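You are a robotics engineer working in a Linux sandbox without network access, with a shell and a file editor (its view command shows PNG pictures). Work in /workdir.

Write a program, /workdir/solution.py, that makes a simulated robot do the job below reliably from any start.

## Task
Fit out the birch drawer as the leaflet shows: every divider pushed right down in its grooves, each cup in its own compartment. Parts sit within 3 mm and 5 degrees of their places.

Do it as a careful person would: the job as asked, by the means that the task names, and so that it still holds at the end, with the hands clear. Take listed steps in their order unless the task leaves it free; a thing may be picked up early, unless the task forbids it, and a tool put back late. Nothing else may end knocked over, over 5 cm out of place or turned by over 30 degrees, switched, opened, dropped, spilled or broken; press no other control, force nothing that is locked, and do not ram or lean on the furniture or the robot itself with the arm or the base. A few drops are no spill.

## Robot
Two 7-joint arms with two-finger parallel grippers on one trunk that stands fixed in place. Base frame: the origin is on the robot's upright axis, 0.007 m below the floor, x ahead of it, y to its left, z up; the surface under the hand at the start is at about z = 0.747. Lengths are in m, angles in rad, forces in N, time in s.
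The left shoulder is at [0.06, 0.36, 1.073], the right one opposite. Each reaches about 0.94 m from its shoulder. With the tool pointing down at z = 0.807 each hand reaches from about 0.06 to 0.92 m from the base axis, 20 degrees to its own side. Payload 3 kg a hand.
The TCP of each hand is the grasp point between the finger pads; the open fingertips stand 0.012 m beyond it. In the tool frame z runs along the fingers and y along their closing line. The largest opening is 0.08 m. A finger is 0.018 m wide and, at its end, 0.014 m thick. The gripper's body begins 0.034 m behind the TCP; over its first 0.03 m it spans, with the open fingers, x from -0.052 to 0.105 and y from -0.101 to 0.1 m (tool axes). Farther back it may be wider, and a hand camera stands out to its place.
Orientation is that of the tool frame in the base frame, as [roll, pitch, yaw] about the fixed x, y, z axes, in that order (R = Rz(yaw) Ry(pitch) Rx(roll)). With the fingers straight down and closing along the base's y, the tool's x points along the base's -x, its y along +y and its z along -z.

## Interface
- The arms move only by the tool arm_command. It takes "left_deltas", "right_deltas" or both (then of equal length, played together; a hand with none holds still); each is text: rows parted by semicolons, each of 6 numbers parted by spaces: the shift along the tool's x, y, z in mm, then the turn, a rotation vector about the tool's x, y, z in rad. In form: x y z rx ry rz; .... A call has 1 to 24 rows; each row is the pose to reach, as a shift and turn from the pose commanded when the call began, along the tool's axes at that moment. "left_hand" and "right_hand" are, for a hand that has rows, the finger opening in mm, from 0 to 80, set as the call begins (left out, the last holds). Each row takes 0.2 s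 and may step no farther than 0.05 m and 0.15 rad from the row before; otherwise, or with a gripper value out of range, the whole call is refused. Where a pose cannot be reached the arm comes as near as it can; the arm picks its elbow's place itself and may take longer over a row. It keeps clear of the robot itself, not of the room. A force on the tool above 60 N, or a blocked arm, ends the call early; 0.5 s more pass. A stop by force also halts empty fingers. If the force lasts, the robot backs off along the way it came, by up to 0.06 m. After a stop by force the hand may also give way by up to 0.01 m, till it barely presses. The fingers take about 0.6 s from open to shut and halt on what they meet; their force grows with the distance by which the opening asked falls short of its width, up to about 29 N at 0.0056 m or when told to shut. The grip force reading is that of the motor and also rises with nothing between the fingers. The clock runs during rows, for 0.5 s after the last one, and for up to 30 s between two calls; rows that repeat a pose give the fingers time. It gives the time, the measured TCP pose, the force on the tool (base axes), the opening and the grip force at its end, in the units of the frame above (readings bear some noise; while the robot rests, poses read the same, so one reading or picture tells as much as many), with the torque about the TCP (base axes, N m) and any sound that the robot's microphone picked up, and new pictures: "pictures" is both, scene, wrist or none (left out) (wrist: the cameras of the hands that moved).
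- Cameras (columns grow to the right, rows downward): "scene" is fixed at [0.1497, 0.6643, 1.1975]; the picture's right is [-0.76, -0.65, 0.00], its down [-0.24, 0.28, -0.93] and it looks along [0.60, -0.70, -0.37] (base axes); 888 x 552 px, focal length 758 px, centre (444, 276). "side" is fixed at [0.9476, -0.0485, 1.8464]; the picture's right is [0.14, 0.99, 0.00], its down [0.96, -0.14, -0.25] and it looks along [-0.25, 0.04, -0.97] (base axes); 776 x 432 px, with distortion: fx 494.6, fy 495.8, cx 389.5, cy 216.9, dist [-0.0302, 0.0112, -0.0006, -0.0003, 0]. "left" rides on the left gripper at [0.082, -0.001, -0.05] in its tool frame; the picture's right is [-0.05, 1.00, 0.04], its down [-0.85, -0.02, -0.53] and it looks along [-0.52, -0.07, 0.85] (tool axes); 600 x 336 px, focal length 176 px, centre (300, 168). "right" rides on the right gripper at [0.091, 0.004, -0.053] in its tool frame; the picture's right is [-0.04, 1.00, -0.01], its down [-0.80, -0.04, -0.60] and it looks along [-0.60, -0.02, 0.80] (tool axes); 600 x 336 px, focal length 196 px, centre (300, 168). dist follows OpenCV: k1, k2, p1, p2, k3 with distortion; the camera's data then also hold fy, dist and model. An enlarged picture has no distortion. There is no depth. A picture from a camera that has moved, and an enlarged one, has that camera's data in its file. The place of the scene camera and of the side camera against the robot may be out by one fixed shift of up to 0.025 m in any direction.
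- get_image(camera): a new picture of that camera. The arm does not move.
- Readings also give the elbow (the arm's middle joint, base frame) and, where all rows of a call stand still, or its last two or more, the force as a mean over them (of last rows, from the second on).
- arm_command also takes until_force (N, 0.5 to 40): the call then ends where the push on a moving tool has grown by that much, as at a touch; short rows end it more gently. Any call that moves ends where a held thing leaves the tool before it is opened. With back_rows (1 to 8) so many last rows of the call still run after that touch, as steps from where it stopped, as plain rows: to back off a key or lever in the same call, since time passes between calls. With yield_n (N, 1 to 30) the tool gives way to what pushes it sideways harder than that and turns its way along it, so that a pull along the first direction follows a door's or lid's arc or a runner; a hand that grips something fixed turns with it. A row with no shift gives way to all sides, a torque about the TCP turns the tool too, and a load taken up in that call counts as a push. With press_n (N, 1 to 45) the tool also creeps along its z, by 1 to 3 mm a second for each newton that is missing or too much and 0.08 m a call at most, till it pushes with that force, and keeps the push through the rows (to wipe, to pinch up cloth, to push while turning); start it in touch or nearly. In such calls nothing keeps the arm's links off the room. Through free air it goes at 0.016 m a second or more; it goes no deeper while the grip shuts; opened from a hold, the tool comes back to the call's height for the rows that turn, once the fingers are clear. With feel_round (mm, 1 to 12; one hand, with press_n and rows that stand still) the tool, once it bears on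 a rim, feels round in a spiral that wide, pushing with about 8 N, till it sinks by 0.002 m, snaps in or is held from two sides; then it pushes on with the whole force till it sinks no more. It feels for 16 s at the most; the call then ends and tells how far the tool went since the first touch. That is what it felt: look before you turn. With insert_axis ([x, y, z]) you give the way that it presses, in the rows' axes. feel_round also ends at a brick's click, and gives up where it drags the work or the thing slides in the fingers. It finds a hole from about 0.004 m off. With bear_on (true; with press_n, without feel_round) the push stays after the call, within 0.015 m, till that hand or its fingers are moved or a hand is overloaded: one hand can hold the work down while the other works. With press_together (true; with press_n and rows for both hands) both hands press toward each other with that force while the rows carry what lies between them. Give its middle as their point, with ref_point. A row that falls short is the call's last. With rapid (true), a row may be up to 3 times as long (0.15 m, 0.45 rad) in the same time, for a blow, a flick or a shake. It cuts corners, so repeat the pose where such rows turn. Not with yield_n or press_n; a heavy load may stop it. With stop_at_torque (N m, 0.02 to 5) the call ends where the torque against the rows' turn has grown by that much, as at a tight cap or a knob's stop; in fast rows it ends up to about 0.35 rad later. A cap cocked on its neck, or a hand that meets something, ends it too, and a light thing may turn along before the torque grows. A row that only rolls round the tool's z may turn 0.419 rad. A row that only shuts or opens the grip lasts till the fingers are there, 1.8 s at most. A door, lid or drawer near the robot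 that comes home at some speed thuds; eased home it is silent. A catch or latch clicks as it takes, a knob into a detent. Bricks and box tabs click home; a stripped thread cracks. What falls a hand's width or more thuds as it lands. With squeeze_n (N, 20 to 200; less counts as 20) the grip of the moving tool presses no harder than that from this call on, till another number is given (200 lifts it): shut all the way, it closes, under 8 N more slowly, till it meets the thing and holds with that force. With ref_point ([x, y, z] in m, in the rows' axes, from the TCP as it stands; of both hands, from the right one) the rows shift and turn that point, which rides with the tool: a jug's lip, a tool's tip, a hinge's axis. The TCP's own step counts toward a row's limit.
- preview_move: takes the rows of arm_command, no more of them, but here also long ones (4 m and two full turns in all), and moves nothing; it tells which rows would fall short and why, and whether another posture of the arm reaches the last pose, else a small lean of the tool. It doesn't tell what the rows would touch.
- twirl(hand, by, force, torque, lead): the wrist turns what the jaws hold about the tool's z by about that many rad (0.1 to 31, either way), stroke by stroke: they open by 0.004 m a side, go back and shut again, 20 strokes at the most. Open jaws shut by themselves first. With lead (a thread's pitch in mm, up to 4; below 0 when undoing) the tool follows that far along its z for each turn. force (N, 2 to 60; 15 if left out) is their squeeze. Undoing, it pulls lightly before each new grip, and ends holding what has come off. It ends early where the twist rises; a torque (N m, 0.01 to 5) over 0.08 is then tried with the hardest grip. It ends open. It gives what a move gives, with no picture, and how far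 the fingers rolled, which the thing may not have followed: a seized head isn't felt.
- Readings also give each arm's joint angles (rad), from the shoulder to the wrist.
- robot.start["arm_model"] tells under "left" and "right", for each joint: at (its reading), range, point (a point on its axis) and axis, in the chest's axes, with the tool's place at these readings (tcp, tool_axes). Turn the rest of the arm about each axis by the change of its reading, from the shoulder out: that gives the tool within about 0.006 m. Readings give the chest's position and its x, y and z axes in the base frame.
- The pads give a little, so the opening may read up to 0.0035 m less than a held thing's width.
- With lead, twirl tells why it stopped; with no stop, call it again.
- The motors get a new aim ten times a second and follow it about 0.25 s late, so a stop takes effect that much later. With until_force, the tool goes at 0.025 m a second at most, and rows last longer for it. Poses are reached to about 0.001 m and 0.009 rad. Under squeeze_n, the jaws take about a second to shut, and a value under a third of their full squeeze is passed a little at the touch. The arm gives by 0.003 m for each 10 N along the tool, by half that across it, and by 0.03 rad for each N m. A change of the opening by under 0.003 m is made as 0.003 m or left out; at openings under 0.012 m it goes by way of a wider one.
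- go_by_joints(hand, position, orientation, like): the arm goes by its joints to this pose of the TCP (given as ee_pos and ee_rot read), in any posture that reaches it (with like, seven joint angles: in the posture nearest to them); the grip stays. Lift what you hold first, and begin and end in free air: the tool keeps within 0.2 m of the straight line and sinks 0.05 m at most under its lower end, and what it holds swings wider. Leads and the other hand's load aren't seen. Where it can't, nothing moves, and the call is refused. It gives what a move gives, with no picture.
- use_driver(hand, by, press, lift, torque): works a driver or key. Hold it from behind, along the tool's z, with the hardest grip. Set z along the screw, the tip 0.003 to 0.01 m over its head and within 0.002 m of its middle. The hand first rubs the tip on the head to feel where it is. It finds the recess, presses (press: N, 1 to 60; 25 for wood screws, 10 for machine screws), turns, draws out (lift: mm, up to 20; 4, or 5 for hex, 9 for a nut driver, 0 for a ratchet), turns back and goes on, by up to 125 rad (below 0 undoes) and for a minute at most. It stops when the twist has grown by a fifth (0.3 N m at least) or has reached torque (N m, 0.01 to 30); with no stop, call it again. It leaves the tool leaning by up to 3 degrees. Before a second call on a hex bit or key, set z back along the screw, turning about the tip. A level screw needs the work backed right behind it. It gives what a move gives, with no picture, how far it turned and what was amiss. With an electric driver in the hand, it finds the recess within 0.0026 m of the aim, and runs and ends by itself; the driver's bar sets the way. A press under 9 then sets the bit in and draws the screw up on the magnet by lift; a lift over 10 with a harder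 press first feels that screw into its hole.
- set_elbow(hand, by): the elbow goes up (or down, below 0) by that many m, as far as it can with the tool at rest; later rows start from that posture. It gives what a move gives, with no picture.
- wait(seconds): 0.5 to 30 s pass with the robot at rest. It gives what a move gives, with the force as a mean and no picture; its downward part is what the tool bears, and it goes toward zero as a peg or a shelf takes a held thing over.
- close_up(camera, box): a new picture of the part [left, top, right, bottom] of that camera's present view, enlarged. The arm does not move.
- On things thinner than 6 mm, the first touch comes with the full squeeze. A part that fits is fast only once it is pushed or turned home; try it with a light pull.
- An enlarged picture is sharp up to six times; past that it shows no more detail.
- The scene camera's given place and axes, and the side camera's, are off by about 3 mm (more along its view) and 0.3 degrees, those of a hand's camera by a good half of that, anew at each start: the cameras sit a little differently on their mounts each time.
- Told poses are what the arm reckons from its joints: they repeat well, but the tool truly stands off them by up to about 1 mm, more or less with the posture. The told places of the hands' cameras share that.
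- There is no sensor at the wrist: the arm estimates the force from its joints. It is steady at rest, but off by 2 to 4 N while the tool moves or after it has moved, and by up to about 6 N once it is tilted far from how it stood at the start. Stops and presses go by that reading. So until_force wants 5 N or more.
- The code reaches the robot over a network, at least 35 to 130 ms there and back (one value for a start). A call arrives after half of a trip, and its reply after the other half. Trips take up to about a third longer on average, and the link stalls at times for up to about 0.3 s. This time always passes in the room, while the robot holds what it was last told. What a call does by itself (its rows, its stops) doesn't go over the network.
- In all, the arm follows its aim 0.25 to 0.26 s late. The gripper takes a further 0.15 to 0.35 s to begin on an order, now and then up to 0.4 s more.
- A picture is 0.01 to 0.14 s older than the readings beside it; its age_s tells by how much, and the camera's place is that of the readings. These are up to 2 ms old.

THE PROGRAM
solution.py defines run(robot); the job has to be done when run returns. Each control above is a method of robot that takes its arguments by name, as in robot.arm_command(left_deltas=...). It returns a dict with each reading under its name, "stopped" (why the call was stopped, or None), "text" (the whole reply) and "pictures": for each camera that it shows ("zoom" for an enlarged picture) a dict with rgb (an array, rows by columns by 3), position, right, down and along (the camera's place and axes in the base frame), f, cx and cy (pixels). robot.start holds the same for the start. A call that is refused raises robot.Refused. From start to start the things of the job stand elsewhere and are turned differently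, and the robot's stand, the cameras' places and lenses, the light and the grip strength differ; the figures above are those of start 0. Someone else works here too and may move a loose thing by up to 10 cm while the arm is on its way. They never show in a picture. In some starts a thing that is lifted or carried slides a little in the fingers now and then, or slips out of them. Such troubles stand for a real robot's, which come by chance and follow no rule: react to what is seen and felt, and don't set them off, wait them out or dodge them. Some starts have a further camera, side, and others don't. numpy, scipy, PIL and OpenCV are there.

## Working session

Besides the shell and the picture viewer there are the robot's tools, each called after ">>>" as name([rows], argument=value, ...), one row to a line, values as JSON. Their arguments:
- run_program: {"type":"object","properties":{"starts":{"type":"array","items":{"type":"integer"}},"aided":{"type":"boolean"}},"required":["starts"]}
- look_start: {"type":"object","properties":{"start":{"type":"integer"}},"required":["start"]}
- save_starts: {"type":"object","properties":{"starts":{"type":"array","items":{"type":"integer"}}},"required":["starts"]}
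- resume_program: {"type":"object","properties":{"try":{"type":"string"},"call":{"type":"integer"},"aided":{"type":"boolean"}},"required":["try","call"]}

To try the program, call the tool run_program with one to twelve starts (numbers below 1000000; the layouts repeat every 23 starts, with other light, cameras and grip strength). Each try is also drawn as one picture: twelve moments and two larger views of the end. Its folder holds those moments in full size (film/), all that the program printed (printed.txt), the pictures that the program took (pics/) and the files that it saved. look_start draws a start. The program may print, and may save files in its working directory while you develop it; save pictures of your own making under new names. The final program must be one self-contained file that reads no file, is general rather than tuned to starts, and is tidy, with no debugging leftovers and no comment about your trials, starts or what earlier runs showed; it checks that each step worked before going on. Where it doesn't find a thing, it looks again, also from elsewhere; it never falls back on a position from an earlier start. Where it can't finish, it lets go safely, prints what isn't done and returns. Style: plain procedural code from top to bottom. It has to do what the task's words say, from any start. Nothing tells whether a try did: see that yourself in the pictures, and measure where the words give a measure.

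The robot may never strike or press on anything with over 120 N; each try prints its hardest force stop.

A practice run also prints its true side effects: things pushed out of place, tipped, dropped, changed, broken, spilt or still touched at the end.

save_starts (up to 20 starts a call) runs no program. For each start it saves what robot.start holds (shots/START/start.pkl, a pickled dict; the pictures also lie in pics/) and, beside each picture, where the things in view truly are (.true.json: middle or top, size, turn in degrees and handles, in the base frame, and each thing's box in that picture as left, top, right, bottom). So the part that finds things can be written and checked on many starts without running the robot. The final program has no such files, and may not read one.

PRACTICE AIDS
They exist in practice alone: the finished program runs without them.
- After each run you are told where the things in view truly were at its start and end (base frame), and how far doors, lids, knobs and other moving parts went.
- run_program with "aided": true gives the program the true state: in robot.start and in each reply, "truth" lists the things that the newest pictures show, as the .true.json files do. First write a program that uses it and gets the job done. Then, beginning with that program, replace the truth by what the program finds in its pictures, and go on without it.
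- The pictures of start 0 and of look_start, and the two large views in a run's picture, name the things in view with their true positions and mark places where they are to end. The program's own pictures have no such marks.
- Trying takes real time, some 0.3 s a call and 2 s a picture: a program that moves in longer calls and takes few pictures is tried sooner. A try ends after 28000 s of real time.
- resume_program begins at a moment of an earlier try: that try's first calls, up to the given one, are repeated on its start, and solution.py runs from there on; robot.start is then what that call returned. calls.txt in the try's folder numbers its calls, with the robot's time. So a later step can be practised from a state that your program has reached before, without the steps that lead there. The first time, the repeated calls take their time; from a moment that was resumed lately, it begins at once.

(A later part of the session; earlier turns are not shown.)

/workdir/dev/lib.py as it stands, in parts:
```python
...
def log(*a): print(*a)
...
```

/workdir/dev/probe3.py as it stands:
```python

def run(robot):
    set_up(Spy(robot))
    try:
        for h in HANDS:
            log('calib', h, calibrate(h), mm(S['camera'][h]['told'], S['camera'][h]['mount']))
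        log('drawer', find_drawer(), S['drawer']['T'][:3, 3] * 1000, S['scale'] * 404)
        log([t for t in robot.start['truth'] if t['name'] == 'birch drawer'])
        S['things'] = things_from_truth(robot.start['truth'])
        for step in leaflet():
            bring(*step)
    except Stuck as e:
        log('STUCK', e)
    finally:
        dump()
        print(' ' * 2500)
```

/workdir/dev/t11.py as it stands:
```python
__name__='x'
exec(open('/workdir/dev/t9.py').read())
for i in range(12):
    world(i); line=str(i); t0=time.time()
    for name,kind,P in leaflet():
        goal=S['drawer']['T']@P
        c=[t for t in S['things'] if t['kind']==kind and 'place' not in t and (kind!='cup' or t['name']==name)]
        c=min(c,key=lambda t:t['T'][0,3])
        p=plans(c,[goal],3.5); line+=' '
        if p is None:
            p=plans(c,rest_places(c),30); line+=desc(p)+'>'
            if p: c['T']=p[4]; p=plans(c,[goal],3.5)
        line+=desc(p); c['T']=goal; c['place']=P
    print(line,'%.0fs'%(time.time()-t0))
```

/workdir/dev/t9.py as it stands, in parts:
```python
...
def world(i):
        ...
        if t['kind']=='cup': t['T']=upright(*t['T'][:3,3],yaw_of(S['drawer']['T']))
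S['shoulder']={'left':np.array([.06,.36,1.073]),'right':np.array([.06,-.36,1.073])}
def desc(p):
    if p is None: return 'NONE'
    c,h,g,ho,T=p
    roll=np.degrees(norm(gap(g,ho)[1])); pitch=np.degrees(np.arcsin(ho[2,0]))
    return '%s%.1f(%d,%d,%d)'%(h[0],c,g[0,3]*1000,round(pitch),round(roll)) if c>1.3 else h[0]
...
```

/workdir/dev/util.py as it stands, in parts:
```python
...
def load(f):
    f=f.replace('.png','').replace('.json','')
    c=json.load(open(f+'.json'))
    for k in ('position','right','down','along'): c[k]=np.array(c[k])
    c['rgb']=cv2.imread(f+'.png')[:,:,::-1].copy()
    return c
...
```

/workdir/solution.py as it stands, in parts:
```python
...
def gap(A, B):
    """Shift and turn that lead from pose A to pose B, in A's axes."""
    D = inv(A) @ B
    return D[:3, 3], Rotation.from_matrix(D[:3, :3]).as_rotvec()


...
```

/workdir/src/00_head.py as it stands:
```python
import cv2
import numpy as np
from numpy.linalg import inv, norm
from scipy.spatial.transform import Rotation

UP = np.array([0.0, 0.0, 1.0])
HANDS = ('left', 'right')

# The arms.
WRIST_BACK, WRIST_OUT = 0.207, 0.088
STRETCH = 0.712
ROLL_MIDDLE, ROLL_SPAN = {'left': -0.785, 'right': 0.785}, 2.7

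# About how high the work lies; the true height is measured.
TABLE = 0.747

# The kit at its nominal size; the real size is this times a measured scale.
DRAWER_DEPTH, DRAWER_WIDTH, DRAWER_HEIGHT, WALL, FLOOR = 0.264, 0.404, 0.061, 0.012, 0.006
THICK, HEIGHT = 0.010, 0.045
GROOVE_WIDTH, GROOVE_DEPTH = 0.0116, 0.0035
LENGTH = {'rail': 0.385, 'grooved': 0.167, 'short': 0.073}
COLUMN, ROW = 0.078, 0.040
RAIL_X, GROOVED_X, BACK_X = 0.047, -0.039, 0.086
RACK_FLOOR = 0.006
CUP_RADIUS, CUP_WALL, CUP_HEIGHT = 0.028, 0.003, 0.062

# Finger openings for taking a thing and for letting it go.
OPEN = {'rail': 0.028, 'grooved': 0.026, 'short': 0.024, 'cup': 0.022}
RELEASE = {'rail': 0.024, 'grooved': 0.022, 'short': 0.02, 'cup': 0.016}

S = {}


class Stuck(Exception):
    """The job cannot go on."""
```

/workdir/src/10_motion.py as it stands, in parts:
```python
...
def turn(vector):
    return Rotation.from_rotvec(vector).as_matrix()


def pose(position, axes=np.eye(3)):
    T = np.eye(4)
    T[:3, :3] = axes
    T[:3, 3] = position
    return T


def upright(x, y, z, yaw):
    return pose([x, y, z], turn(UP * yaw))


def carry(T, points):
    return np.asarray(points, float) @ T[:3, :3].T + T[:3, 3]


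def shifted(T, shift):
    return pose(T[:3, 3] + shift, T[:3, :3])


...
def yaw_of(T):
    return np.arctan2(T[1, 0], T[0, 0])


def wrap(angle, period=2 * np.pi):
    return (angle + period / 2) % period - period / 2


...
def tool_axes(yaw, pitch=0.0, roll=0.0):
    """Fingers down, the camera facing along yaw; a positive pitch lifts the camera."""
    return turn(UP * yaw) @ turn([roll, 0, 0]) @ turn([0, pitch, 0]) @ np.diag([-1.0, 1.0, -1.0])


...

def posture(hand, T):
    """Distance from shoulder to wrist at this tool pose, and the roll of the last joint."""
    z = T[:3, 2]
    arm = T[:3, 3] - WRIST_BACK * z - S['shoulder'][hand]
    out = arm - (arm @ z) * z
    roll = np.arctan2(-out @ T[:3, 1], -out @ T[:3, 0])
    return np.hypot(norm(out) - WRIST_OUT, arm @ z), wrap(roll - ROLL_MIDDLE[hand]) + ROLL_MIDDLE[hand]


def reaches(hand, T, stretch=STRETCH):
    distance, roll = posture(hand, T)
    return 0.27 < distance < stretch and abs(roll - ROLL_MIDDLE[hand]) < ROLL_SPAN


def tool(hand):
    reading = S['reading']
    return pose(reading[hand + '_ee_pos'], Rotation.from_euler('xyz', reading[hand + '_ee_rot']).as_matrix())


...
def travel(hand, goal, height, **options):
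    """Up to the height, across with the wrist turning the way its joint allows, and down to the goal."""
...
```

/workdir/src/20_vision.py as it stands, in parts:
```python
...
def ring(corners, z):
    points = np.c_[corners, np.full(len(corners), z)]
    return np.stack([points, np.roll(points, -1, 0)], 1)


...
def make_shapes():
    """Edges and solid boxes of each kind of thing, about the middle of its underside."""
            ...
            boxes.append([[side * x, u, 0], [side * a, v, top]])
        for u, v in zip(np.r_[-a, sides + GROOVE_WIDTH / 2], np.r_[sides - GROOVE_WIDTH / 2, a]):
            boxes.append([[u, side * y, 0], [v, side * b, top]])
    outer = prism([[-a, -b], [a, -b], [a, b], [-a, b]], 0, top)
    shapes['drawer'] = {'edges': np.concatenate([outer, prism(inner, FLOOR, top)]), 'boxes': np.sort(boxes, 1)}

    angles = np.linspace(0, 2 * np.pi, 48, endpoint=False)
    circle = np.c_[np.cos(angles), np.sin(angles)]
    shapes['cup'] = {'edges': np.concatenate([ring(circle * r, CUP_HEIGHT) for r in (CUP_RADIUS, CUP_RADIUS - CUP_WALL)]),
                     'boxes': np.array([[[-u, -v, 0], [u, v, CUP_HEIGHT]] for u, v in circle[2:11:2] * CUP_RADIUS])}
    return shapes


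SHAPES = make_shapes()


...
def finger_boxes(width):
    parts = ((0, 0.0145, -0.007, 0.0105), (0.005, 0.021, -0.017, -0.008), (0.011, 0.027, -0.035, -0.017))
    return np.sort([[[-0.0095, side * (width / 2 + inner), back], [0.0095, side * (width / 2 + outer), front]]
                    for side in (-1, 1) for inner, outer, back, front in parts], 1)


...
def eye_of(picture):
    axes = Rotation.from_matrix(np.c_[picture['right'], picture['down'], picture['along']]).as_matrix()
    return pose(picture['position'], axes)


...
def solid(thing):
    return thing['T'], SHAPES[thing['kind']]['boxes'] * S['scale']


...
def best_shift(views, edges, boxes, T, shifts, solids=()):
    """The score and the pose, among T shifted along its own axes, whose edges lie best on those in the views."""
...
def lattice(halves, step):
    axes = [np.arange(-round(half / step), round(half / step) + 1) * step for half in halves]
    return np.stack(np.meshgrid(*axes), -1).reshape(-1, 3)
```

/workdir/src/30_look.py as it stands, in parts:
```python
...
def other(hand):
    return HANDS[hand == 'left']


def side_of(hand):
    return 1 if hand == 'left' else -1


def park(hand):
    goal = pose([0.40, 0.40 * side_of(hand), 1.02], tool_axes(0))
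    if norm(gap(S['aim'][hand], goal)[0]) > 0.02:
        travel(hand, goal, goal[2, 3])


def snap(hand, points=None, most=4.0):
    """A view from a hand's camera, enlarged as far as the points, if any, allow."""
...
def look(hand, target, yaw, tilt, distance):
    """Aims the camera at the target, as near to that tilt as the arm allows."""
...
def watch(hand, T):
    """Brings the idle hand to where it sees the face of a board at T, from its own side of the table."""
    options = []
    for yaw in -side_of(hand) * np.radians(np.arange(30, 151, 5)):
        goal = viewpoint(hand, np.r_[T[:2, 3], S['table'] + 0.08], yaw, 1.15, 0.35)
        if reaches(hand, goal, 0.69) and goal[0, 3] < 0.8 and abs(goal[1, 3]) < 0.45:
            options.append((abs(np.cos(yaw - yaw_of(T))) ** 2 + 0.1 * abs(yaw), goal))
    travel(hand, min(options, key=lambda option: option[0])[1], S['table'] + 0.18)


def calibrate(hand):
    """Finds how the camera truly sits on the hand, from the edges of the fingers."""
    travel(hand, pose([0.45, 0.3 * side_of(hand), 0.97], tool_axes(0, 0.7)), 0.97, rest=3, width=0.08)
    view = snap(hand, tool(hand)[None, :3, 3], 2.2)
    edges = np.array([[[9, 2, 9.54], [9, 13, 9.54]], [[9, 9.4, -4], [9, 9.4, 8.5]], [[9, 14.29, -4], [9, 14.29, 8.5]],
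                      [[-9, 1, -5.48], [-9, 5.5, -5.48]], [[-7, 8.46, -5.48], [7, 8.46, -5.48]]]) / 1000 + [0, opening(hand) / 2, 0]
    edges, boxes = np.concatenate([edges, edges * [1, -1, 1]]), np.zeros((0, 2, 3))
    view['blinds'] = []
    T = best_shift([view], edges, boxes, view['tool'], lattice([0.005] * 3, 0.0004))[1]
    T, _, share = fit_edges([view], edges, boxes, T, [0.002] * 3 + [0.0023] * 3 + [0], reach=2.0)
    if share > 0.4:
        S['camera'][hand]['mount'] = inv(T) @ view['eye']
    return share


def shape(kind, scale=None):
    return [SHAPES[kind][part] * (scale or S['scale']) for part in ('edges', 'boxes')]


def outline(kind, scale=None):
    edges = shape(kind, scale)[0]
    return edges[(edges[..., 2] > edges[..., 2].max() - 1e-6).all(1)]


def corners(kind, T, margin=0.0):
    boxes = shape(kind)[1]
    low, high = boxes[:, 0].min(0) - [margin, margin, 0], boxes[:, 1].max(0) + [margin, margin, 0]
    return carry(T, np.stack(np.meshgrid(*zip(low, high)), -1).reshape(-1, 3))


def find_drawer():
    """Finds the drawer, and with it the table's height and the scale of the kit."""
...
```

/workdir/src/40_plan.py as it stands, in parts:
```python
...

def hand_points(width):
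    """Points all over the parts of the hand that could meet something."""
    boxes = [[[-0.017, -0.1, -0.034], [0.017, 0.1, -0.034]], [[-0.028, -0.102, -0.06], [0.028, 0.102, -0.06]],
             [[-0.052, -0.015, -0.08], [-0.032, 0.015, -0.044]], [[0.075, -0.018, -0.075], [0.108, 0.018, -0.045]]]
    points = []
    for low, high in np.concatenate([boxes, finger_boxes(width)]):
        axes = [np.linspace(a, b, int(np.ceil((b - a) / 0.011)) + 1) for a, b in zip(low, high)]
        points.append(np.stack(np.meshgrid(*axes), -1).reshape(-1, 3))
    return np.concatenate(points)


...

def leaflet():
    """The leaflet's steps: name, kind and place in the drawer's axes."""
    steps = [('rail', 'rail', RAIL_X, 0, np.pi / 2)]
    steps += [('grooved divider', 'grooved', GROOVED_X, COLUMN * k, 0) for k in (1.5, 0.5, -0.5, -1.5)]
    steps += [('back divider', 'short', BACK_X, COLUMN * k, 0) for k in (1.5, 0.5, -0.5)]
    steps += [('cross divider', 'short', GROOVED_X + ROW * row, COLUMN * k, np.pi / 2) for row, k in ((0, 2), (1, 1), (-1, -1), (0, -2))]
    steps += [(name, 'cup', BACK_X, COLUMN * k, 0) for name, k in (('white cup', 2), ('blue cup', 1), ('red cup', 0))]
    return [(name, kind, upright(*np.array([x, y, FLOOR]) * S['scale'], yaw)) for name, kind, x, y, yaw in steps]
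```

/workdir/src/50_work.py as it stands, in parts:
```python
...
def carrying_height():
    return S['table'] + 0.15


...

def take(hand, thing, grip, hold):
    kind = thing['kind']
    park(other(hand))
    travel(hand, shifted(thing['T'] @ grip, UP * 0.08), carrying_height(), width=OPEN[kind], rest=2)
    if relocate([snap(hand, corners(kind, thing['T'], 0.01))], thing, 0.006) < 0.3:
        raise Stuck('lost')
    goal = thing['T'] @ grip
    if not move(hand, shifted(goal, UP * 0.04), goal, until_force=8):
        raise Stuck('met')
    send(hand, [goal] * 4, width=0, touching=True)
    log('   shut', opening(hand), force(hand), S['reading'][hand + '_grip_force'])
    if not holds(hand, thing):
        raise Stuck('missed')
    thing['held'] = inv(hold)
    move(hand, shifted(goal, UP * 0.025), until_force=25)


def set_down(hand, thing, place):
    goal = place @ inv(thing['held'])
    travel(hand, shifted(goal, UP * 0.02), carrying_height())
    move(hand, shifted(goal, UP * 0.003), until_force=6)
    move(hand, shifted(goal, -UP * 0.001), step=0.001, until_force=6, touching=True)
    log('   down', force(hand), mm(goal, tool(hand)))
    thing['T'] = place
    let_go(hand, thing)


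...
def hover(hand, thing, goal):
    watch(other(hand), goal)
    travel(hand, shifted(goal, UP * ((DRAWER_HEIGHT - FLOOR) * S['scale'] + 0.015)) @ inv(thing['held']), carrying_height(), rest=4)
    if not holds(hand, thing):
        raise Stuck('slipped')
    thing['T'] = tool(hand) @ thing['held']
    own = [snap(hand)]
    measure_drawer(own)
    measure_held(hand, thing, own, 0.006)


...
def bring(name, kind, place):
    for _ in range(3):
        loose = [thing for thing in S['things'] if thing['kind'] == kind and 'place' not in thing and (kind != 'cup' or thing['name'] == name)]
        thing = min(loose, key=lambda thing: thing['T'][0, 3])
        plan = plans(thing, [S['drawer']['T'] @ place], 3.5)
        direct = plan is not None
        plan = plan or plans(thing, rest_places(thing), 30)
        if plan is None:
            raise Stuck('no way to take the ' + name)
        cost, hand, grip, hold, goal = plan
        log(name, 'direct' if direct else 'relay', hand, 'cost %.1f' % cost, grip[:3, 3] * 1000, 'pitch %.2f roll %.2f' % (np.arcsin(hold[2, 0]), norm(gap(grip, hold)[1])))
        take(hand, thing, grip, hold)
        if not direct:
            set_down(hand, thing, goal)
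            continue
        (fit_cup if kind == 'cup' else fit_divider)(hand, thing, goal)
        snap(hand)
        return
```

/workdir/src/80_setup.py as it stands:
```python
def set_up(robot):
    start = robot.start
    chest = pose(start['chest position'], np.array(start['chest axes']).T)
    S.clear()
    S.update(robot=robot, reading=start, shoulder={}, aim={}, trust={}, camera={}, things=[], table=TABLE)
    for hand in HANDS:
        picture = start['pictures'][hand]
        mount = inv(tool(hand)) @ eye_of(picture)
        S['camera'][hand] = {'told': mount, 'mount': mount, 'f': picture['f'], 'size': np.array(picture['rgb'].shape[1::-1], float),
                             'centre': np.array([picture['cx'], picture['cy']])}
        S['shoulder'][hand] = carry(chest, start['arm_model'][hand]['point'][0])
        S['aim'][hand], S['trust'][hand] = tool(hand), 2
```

```bash
cd /workdir && python3 - <<'E'
p='src/00_head.py'; s=open(p).read()
s=s.replace("0.028, 0.003, 0.062","0.029, 0.0032, 0.062\nLEAFLET_WIDTH, LEAFLET_HEIGHT, LEAFLET_LEAN = 0.42, 0.307, 0.54")
s=s.replace("from scipy.spatial.transform","from scipy.spatial import ConvexHull\nfrom scipy.spatial.transform")
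s=s.replace("STRETCH = 0.712","STRETCH = 0.716").replace("0.785}, 2.7","0.785}, 2.75")
open(p,'w').write(s)

p='src/10_motion.py'; s=open(p).read()
s=s.replace('''    T = np.eye(4)
    T[:3, :3] = axes
    T[:3, 3] = position
    return T
''','''    T = np.zeros(np.shape(position)[:-1] + (4, 4))
    T[..., :3, :3], T[..., :3, 3], T[..., 3, 3] = axes, position, 1
    return T
''')
s=s.replace('''    return turn(UP * yaw) @ turn([roll, 0, 0]) @ turn([0, pitch, 0]) @ np.diag([-1.0, 1.0, -1.0])
''','''    angles = np.stack(np.broadcast_arrays(yaw, roll, pitch), -1)
    return Rotation.from_euler('ZXY', angles).as_matrix() * [-1, 1, -1]
''')
a=s.index("def posture"); b=s.index("def tool(hand)")
s=s[:a]+'''def posture(hand, T):
    """For a tool pose, or a stack of them: the distance from shoulder to wrist, the last joint's roll, the wrist's height."""
    z = T[..., :3, 2]
    arm = T[..., :3, 3] - WRIST_BACK * z - S['shoulder'][hand]
    inward = (arm * z).sum(-1, keepdims=True) * z - arm
    inward /= norm(inward, axis=-1, keepdims=True)
    arm += WRIST_OUT * inward
    roll = np.arctan2((inward * T[..., :3, 1]).sum(-1), (inward * T[..., :3, 0]).sum(-1))
    return norm(arm, axis=-1), wrap(roll - ROLL_MIDDLE[hand]) + ROLL_MIDDLE[hand], arm[..., 2] + S['shoulder'][hand][2]


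def reaches(hand, T, stretch=STRETCH):
    distance, roll, height = posture(hand, T)
    return (0.26 < distance) & (distance < stretch) & (abs(roll - ROLL_MIDDLE[hand]) < ROLL_SPAN) & (height > S['table'] + 0.14)


'''+s[b:]
open(p,'w').write(s)

p='src/20_vision.py'; s=open(p).read()
s=s.replace("""    shapes['cup'] = {'edges': np.concatenate([ring(circle * r, CUP_HEIGHT) for r in (CUP_RADIUS, CUP_RADIUS - CUP_WALL)]),
""","""    rings = ((CUP_RADIUS, CUP_HEIGHT), (CUP_RADIUS - CUP_WALL, CUP_HEIGHT), (CUP_RADIUS - 0.0006, 0.0006))
    shapes['cup'] = {'edges': np.concatenate([ring(circle * radius, z) for radius, z in rings]),
""")
s=s.replace("""    return shapes


SHAPES = make_shapes()
""","""
    y, z = LEAFLET_WIDTH / 2, LEAFLET_HEIGHT
    shapes['leaflet'] = {'edges': np.roll(ring([[-y, 0], [y, 0], [y, z], [-y, z]], 0), 1, 2), 'boxes': np.array([[[0, -y, 0], [0.1, y, z]]])}
    return shapes


SHAPES = make_shapes()


def shape(kind, scale=None):
    scale = 1 if kind == 'leaflet' else scale or S['scale']
    return SHAPES[kind]['edges'] * scale, SHAPES[kind]['boxes'] * scale
""")
s=s.replace("SHAPES[thing['kind']]['boxes'] * S['scale']","shape(thing['kind'])[1]")
open(p,'w').write(s)

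p='src/30_look.py'; s=open(p).read()
a=s.index("def shape"); b=s.index("def outline"); s=s[:a]+s[b:]
s=s.replace("pose([0.40, 0.40 * side_of(hand), 1.02]","pose([0.35, 0.34 * side_of(hand), 1.06]")
s=s.replace("and goal[0, 3] < 0.8 and abs(goal[1, 3]) < 0.45:","and goal[0, 3] < 0.8 and overhang(carry(goal, hand_points(hand, 0.08))) < 0.07:")
s=s.replace("    travel(hand, min(options, key=lambda option: option[0])[1], S['table'] + 0.18)","    travel(hand, min(options, key=lambda option: option[0])[1], S['table'] + 0.18, width=0.08, rest=3)")
s=s.replace("""            return share
    raise Stuck('the drawer was not found')
""","""            return wide
    raise Stuck('the drawer was not found')


def find_leaflet(view):
    trials = []
    for yaw in np.radians(np.arange(-25, 26, 1)):
        T = upright(*carry(S['drawer']['T'], [0.3, 0, 0]), yaw) @ pose(np.zeros(3), turn([0, LEAFLET_LEAN, 0]))
        trials.append(best_shift([view], *shape('leaflet'), T, lattice([0.14, 0.22, 0], 0.003) @ T[:3, :3], [solid(S['drawer'])]))
    score, T = max(trials, key=lambda trial: trial[0])
    log('leaflet %.2f' % score, T[:3, 3] * 1000, np.degrees(yaw_of(T)))
    S['leaflet'] = {'kind': 'leaflet', 'T': T}


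def survey_views():
    views = []
    middle = S['drawer']['T'][:3, 3]
    for hand in HANDS:
        for x, y in ((-0.15, 0.11), (0.02, 0.11), (0.2, 0.11), (0.2, 0.36), (0.02, 0.36), (-0.15, 0.33)):
            target = middle + [x, y * side_of(hand), 0.05]
            viewer = hand if target[1] * side_of(hand) > -0.1 else other(hand)
            look(viewer, target, 0, 0.1, 0.26)
            views.append(snap(viewer, [target], 1.5))
    return views
""")
open(p,'w').write(s)

p='src/40_plan.py'; s=open(p).read()
a=s.index("def hand_points"); b=s.index("def leaflet")
s=s[:a]+'''def box_points(boxes, spacing=0.011):
    points = []
    for low, high in boxes:
        axes = [np.linspace(a, b, int(np.ceil((b - a) / spacing)) + 1) for a, b in zip(low, high)]
        points.append(np.stack(np.meshgrid(*axes), -1).reshape(-1, 3))
    return np.concatenate(points)


def hand_points(hand, width):
    """Points all over the parts of the hand and its camera that could meet something."""
    body = [[[-0.017, -0.1, -0.034], [0.017, 0.1, -0.034]], [[-0.028, -0.102, -0.06], [0.028, 0.102, -0.06]],
            [[-0.052, -0.015, -0.08], [-0.032, 0.015, -0.044]]]
    camera = carry(S['camera'][hand]['mount'], box_points([[[-0.015, -0.015, -0.028], [0.015, 0.015, 0]]]))
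    return np.concatenate([box_points(body), box_points(finger_boxes(width)), camera])


def clearance(points, things):
    """How far the points keep from the table and from the things."""
    least = points[:, 2].min() - S['table']
    for T, boxes in map(solid, things):
        local = carry(inv(T), points)
        near = local[np.maximum(boxes[:, 0].min(0) - local, local - boxes[:, 1].max(0)).max(1) < least, None]
        if len(near):
            least = min(least, np.maximum(boxes[:, 0] - near, near - boxes[:, 1]).max(2).min())
    return least


def mark_ground():
    """Widens the ground known to be free of walls to all that lies between the robot and the kit."""
    points = [corners(thing['kind'], thing['T']) for thing in S['things'] + [S['drawer']]]
    points += [[S['shoulder'][hand] + [0, 0.05 * side_of(hand), 0] for hand in HANDS]]
    S['ground'] = np.concatenate([S['ground']] + points)
    S['border'] = ConvexHull(S['ground'][:, :2]).equations


def overhang(points):
    return (points[:, :2] @ S['border'][:, :2].T + S['border'][:, 2]).max()


def others(thing):
    return [S['drawer'], S['leaflet']] + [each for each in S['things'] if each is not thing]


def choices(*values):
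    return [grid.ravel() for grid in np.meshgrid(*values)]


def grips(kind):
    """Ways to take a standing thing: their costs, the tool in the thing's axes as the fingers shut,
    and the tool in these axes once the thing hangs free between the pads."""
    scale = S['scale']
    if kind == 'cup':
        angle, yaw, pitch = choices(np.radians(np.arange(0, 360, 15)), [-np.pi / 2, np.pi / 2], np.arange(-8, 9) / 10)
        at = np.c_[np.c_[np.cos(angle), np.sin(angle)] * (CUP_RADIUS - CUP_WALL / 2), np.full(len(angle), CUP_HEIGHT - 0.002)]
        grip = pose(at * scale, tool_axes(angle + yaw, pitch))
        return 4 * abs(pitch), grip, grip
    offsets = np.array({'rail': [0, 0.022, 0.058, 0.078, 0.098, 0.136, 0.158, 0.18], 'grooved': [0.02, 0.058], 'short': [0, 0.012]}[kind])
    rolls = np.arange(-12, 13) / 20 if kind == 'rail' else np.arange(-4, 5) / 10
    offset, depth, yaw, pitch, roll = choices(np.union1d(offsets, -offsets), [0.01, 0.004], [0, np.pi], np.arange(-9, 10) / 10, rolls)
    at = np.c_[offset * scale * np.cos(yaw), np.zeros(len(yaw)), HEIGHT * scale - depth]
    cost = 50 * abs(offset + 0.002) + 4 * abs(pitch) + 15 * abs(roll) + 100 * (0.01 - depth)
    return cost, pose(at, tool_axes(yaw, pitch, roll)), pose(at, tool_axes(yaw, pitch))


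def alike(thing, goal):
    """The poses in which a thing looks as it does at the goal; the long rail is never swung round."""
    poses = [goal @ upright(0, 0, 0, angle) for angle in np.radians(np.arange(0, 360, 15 if thing['kind'] == 'cup' else 180))]
    return [T for T in poses if thing['kind'] != 'rail' or T[:3, 0] @ thing['T'][:3, 0] >= 0]


def strain(hand, T):
    """A cost for a stretched arm or a wound-up wrist."""
    distance, roll, _ = posture(hand, T)
    return 30 * np.maximum(distance - 0.68, 0) + 0.2 * abs(roll) + 2 * np.maximum(abs(roll - ROLL_MIDDLE[hand]) - 2.3, 0)


def plans(thing, goals, limit):
    """The cheapest way, under the limit, to bring a thing to one of the goals: cost, hand, grip, hold and its pose there."""
    kind, around = thing['kind'], others(thing)
    ends = np.array([T for goal in goals for T in alike(thing, goal)])
    costs, all_grips, holds = grips(kind)
    starts, best = thing['T'] @ all_grips, None
    for hand in HANDS:
        taking, leaving = hand_points(hand, OPEN[kind]), hand_points(hand, RELEASE[kind])
        cost = np.where(reaches(hand, starts), costs + strain(hand, starts) / 2, np.inf)
        for i in np.argsort(cost):
            if cost[i] >= limit:
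                break
            stops = ends @ holds[i]
            total = np.where(reaches(hand, stops, STRETCH - 0.01), cost[i] + strain(hand, stops), np.inf)
            points = carry(starts[i], taking)
            if total.min() >= limit or clearance(points, around) < 0.0025:
                continue
            if kind in ('cup', 'short'):
                total += 100 * max(overhang(points) - 0.05, 0)
            for k in np.argsort(total):
                if total[k] < limit and clearance(carry(stops[k], leaving), around) > 0.0025:
                    limit, best = total[k], (total[k], hand, all_grips[i], holds[i], ends[k])
    return best


'''+s[b:]
open(p,'w').write(s)

p='src/50_work.py'; s=open(p).read()
s=s.replace("""    watch(other(hand), goal)
    travel(hand, shifted(goal, UP * ((DRAWER_HEIGHT - FLOOR) * S['scale'] + 0.015)) @ inv(thing['held']), carrying_height(), rest=4)
    if not holds(hand, thing):
        raise Stuck('slipped')
""","""    if not travel(hand, shifted(goal, UP * ((DRAWER_HEIGHT - FLOOR) * S['scale'] + 0.015)) @ inv(thing['held']), carrying_height()):
        raise Stuck('way')
    watch(other(hand), goal)
    if not holds(hand, thing):
        raise Stuck('slipped')
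""")
s=s.replace("""    travel(hand, shifted(goal, UP * 0.02), carrying_height())
""","""    if not travel(hand, shifted(goal, UP * 0.02), carrying_height()):
        raise Stuck('way')
""")
s=s.replace("""    travel(hand, shifted(thing['T'] @ grip, UP * 0.08), carrying_height(), width=OPEN[kind], rest=2)
""","""    if not travel(hand, shifted(thing['T'] @ grip, UP * 0.08), carrying_height(), width=OPEN[kind], rest=2):
        raise Stuck('way')
""")
open(p,'w').write(s)
p='src/80_setup.py'; s=open(p).read()
s=s.replace("things=[], table=TABLE","things=[], table=TABLE, ground=np.zeros((0, 3))")
open(p,'w').write(s)

p='dev/t9.py'; s=open(p).read()
s=s.replace("S['shoulder']={","""    st=pickle.load(open(f'/workdir/shots/{i}/start.pkl','rb')); S['reading']=st
    S['camera']={h:dict(mount=inv(tool(h))@eye_of(st['pictures'][h])) for h in HANDS}
    x,y,a=LEAF[i]; S['leaflet']=dict(kind='leaflet',T=upright(x,y,S['table'],np.radians(a))@pose([0,0,0],turn([0,.54,0])))
    S['ground']=np.zeros((0,3)); mark_ground()
LEAF=[(.912,-.035,-1),(.952,-.165,-8),(.927,-.135,0),(.958,-.05,-5),(.924,-.33,-13),(.98,-.04,-8),(.915,-.07,-7),(.963,0,0),(.935,-.07,-5),(.963,-.045,-7),(.94,-.125,-1),(.965,.05,-6)]
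S['shoulder']={""")
open(p,'w').write(s)
p='dev/probe3.py'; s=open(p).read()
s=s.replace("log('drawer', find_drawer(), ","find_leaflet(find_drawer())\n        log('drawer', ").replace("        for step in","        mark_ground()\n        survey_views()\n        for step in")
s=s.replace("        log('STUCK', e)\n","        log('STUCK', e)\n        for h in HANDS: snap(h)\n        S['robot'].get_image(camera='scene')\n")
open(p,'w').write(s)
E
python3 dev/t11.py
```

```text
0 r9.5(-72,-17,11)>l l l l l l l2.2(-11,-6,0) r1.3(0,-6,0) r1.4(0,0,0) r r r r>l r3.3(6,-40,0)>l r 2s
1 r14.1(-193,0,14)>r l l l l1.4(21,0,0) r3.4(12,-17,0) r r r r r r r>l r r 1s
2 r10.9(-78,-6,20)>l l l l l r r r r r r r r r r 0s
3 l7.6(55,-6,11)>r l l l l r1.6(0,-11,0) r r r r r r r>l r r 2s
4 r1.4(0,-6,0) l l1.5(20,-6,0) l3.0(20,-17,0) l1.5(20,0,0)>r r r r r r r r r r r 0s
5 r5.3(0,-11,11)>r l l l l2.5(18,-11,0) r2.4(11,-6,0) r r r r r r r>l r r 3s
6 l6.6(58,-23,3)>l l l l l l r r r r r r r1.6(0,-11,0) r r1.7(0,-17,0)>r 1s
7 r10.9(-130,-17,6)>l l l l l r2.4(11,-6,0) r r r r r r r>l l r1.8(-13,-17,0)>l 3s
8 r9.8(-145,-23,0)>r l l l l l r1.5(0,-6,0) r r r r r r2.6(-7,-29,0)>l r1.3(-7,-17,0) r 1s
9 l11.8(163,-23,6)>r l l l l r1.8(0,-11,0) r r r r r r r1.6(0,-17,0) r r3.3(-7,-40,0)>r 1s
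10 l10.6(159,-6,6)>r l l l l l l r r r r r r>l r r 2s
11 NONE>NONE l l l l l l2.5(0,-17,0) r1.5(0,-6,0) r3.1(-12,-17,0) r1.8(12,-6,0) r r r>l r>l r1.3(-7,-17,0) 2s
```

```bash
cd /workdir && cat > dev/t10.py <<'E'
__name__='x'
exec(open('/workdir/dev/t9.py').read())
world(11); s=S['scale']
r=[t for t in S['things'] if t['kind']=='rail'][0]
off,dep,yaw,pitch,roll=choices([-.185,-.18,-.158,.158,.18,.185],[.004,0.0],[0,np.pi],np.arange(-24,25)/20,np.arange(-20,21)/20)
G=r['T']@pose(np.c_[off*s,0*off,HEIGHT*s-dep],tool_axes(yaw,pitch,roll))
for h in HANDS:
    P=hand_points(h,0.028); D,Rl,Ht=posture(h,G); out=[]
    for i in np.nonzero((D<0.717)&(abs(Rl-ROLL_MIDDLE[h])<2.84))[0]:
        Q=carry(G[i],P)
        out.append((clearance(Q,others(r))*1000,clearance(Q,[])*1000,clearance(Q,[S['leaflet']])*1000,off[i],dep[i],yaw[i],pitch[i],roll[i],D[i],Rl[i],Ht[i]-S['table']))
    print(h,len(out)); print(np.array(sorted(out,reverse=True)[:14]).round(3))
print(S['camera']['right']['mount'],S['drawer']['T'][:3,3],np.degrees(yaw_of(S['drawer']['T'])))
E
python3 dev/t10.py
```

```text
left 396
[[ 9.957  9.957  9.957  0.158  0.     3.142 -0.05   0.75   0.717 -1.836  0.148]
 [ 9.957  9.957  9.957  0.158  0.     0.     0.05  -0.75   0.717  1.305  0.148]
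 [ 8.758 10.61  10.61   0.158  0.     3.142  0.     0.75   0.716 -1.755  0.146]
 [ 8.758 10.61  10.61   0.158  0.     0.     0.    -0.75   0.716  1.387  0.146]
 [ 5.848  5.848  5.848  0.158  0.     3.142  0.     0.8    0.715 -1.772  0.136]
 [ 5.848  5.848  5.848  0.158  0.     0.     0.    -0.8    0.715  1.37   0.136]
 [ 5.694  9.957  9.957  0.158  0.     3.142  0.05   0.75   0.716 -1.67   0.145]
 [ 5.694  9.957  9.957  0.158  0.     0.    -0.05  -0.75   0.716  1.471  0.145]
 [ 5.227  5.227  5.227  0.158  0.     3.142  0.05   0.8    0.715 -1.677  0.135]
 [ 5.227  5.227  5.227  0.158  0.     3.142 -0.05   0.8    0.715 -1.863  0.138]
 [ 5.227  5.227  5.227  0.158  0.     0.     0.05  -0.8    0.715  1.279  0.138]
 [ 5.227  5.227  5.227  0.158  0.     0.    -0.05  -0.8    0.715  1.465  0.135]
 [ 4.548  4.548  4.548  0.18   0.     3.142  0.1    0.8    0.717 -1.634  0.134]
 [ 4.548  4.548  4.548  0.18   0.     0.    -0.1   -0.8    0.717  1.507  0.134]]
right 5748
[[-1.591 38.572 27.432 -0.185  0.     3.142  0.55   0.05   0.713 -1.843  0.214]
 [-1.61  38.72  28.205 -0.185  0.     3.142  0.5    0.05   0.715 -1.873  0.219]
 [-1.61  38.72  28.205 -0.185  0.     0.    -0.5   -0.05   0.715  1.268  0.219]
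 [-1.617 34.594 34.594 -0.18   0.     3.142  0.55   0.2    0.698 -1.794  0.2  ]
 [-1.654 36.663 36.663 -0.18   0.     3.142  0.35   0.15   0.712 -1.951  0.223]
 [-1.654 36.663 36.663 -0.18   0.     0.    -0.35  -0.15   0.712  1.19   0.223]
 [-1.66  38.459 26.622 -0.185  0.     3.142  0.6    0.05   0.711 -1.811  0.208]
 [-1.674 36.417 36.417 -0.18   0.     3.142  0.4    0.15   0.709 -1.919  0.219]
 [-1.674 36.417 36.417 -0.18   0.     0.    -0.4   -0.15   0.709  1.223  0.219]
 [-1.682 36.943 36.943 -0.18   0.     3.142  0.3    0.15   0.715 -1.982  0.227]
 [-1.682 36.943 36.943 -0.18   0.     0.    -0.3   -0.15   0.715  1.16   0.227]
 [-1.708 34.484 34.484 -0.18   0.     3.142  0.6    0.2    0.696 -1.752  0.195]
 [-1.721 34.739 34.739 -0.18   0.     3.142  0.5    0.2    0.699 -1.834  0.204]
 [-1.721 34.739 34.739 -0.18   0.     0.    -0.5   -0.2    0.699  1.307  0.204]]
[[-0.0623 -0.8078 -0.5861  0.089 ]
 [ 0.9981 -0.0497 -0.0376  0.0057]
 [ 0.0013 -0.5873  0.8094 -0.0535]
 [ 0.      0.      0.      1.    ]] [0.706 0.026 0.747] -6.000000000000001
```

```bash
cd /workdir && python3 - <<'E'
p='src/40_plan.py'; s=open(p).read()
s=s.replace("np.arange(-12, 13) / 20 if","np.arange(-16, 17) / 20 if").replace("[0.01, 0.004], [0, np.pi]","[0.01, 0.005, 0.001], [0, np.pi]")
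s=s.replace("100 * (0.01 - depth)","(0.01 - depth) ** 2 * 25000")
s=s.replace("""        taking, leaving = hand_points(hand, OPEN[kind]), hand_points(hand, RELEASE[kind])
""","""        leaving = hand_points(hand, RELEASE[kind])
""")
s=s.replace("""            points = carry(starts[i], taking)
            if total.min() >= limit or clearance(points, around) < 0.0025:
""","""            if total.min() >= limit:
                continue
            width = OPEN[kind] + 0.025 * norm(gap(all_grips[i], holds[i])[1])
            points = carry(starts[i], hand_points(hand, width))
            if clearance(points, around) < 0.002:
""")
s=s.replace("(total[k], hand, all_grips[i], holds[i], ends[k])","(total[k], hand, width, all_grips[i], holds[i], ends[k])")
open(p,'w').write(s)
p='src/50_work.py'; s=open(p).read()
s=s.replace("def take(hand, thing, grip, hold)","def take(hand, thing, width, grip, hold)").replace("width=OPEN[kind]","width=width").replace("cost, hand, grip, hold, goal = plan","cost, hand, width, grip, hold, goal = plan").replace("take(hand, thing, grip, hold)","take(hand, thing, width, grip, hold)")
open(p,'w').write(s)
E
sed -i "s/OPEN = {'rail': 0.028,/OPEN = {'rail': 0.02,/; s/RELEASE = {'rail': 0.024/RELEASE = {'rail': 0.022/" src/00_head.py; sed -i 's/c,h,g,ho,T=p/c,h,w,g,ho,T=p/' dev/t9.py; python3 dev/t11.py | cut -c1-40;  cat src/*.py dev/debug.py dev/probe3.py > solution.py
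```

```text
0 l8.3(90,-17,3)>NONE l l l l l l2.2(-11
1 r14.1(-193,0,14)>NONE l l l l1.4(21,0,
2 r10.5(-98,-6,17)>NONE l l l l r r r r 
3 l7.7(55,-6,11)>NONE l l l l r1.6(0,-11
4 r1.4(0,-6,0) l l1.5(20,-6,0) l3.0(20,-
5 r5.4(0,-11,11)>NONE l l l l2.5(18,-11,
6 l6.6(58,-23,3)>NONE l l l l l r r r r 
7 r11.5(-94,-11,11)>NONE l l l l r1.7(0,
8 r9.8(-145,-23,0)>NONE l l l l l r1.5(0
9 l11.8(163,-23,6)>NONE l l l l r1.8(0,-
10 l10.6(159,-6,6)>NONE l l l l l l r r 
11 NONE>NONE l l l l l l2.6(0,-17,0) r1.
```

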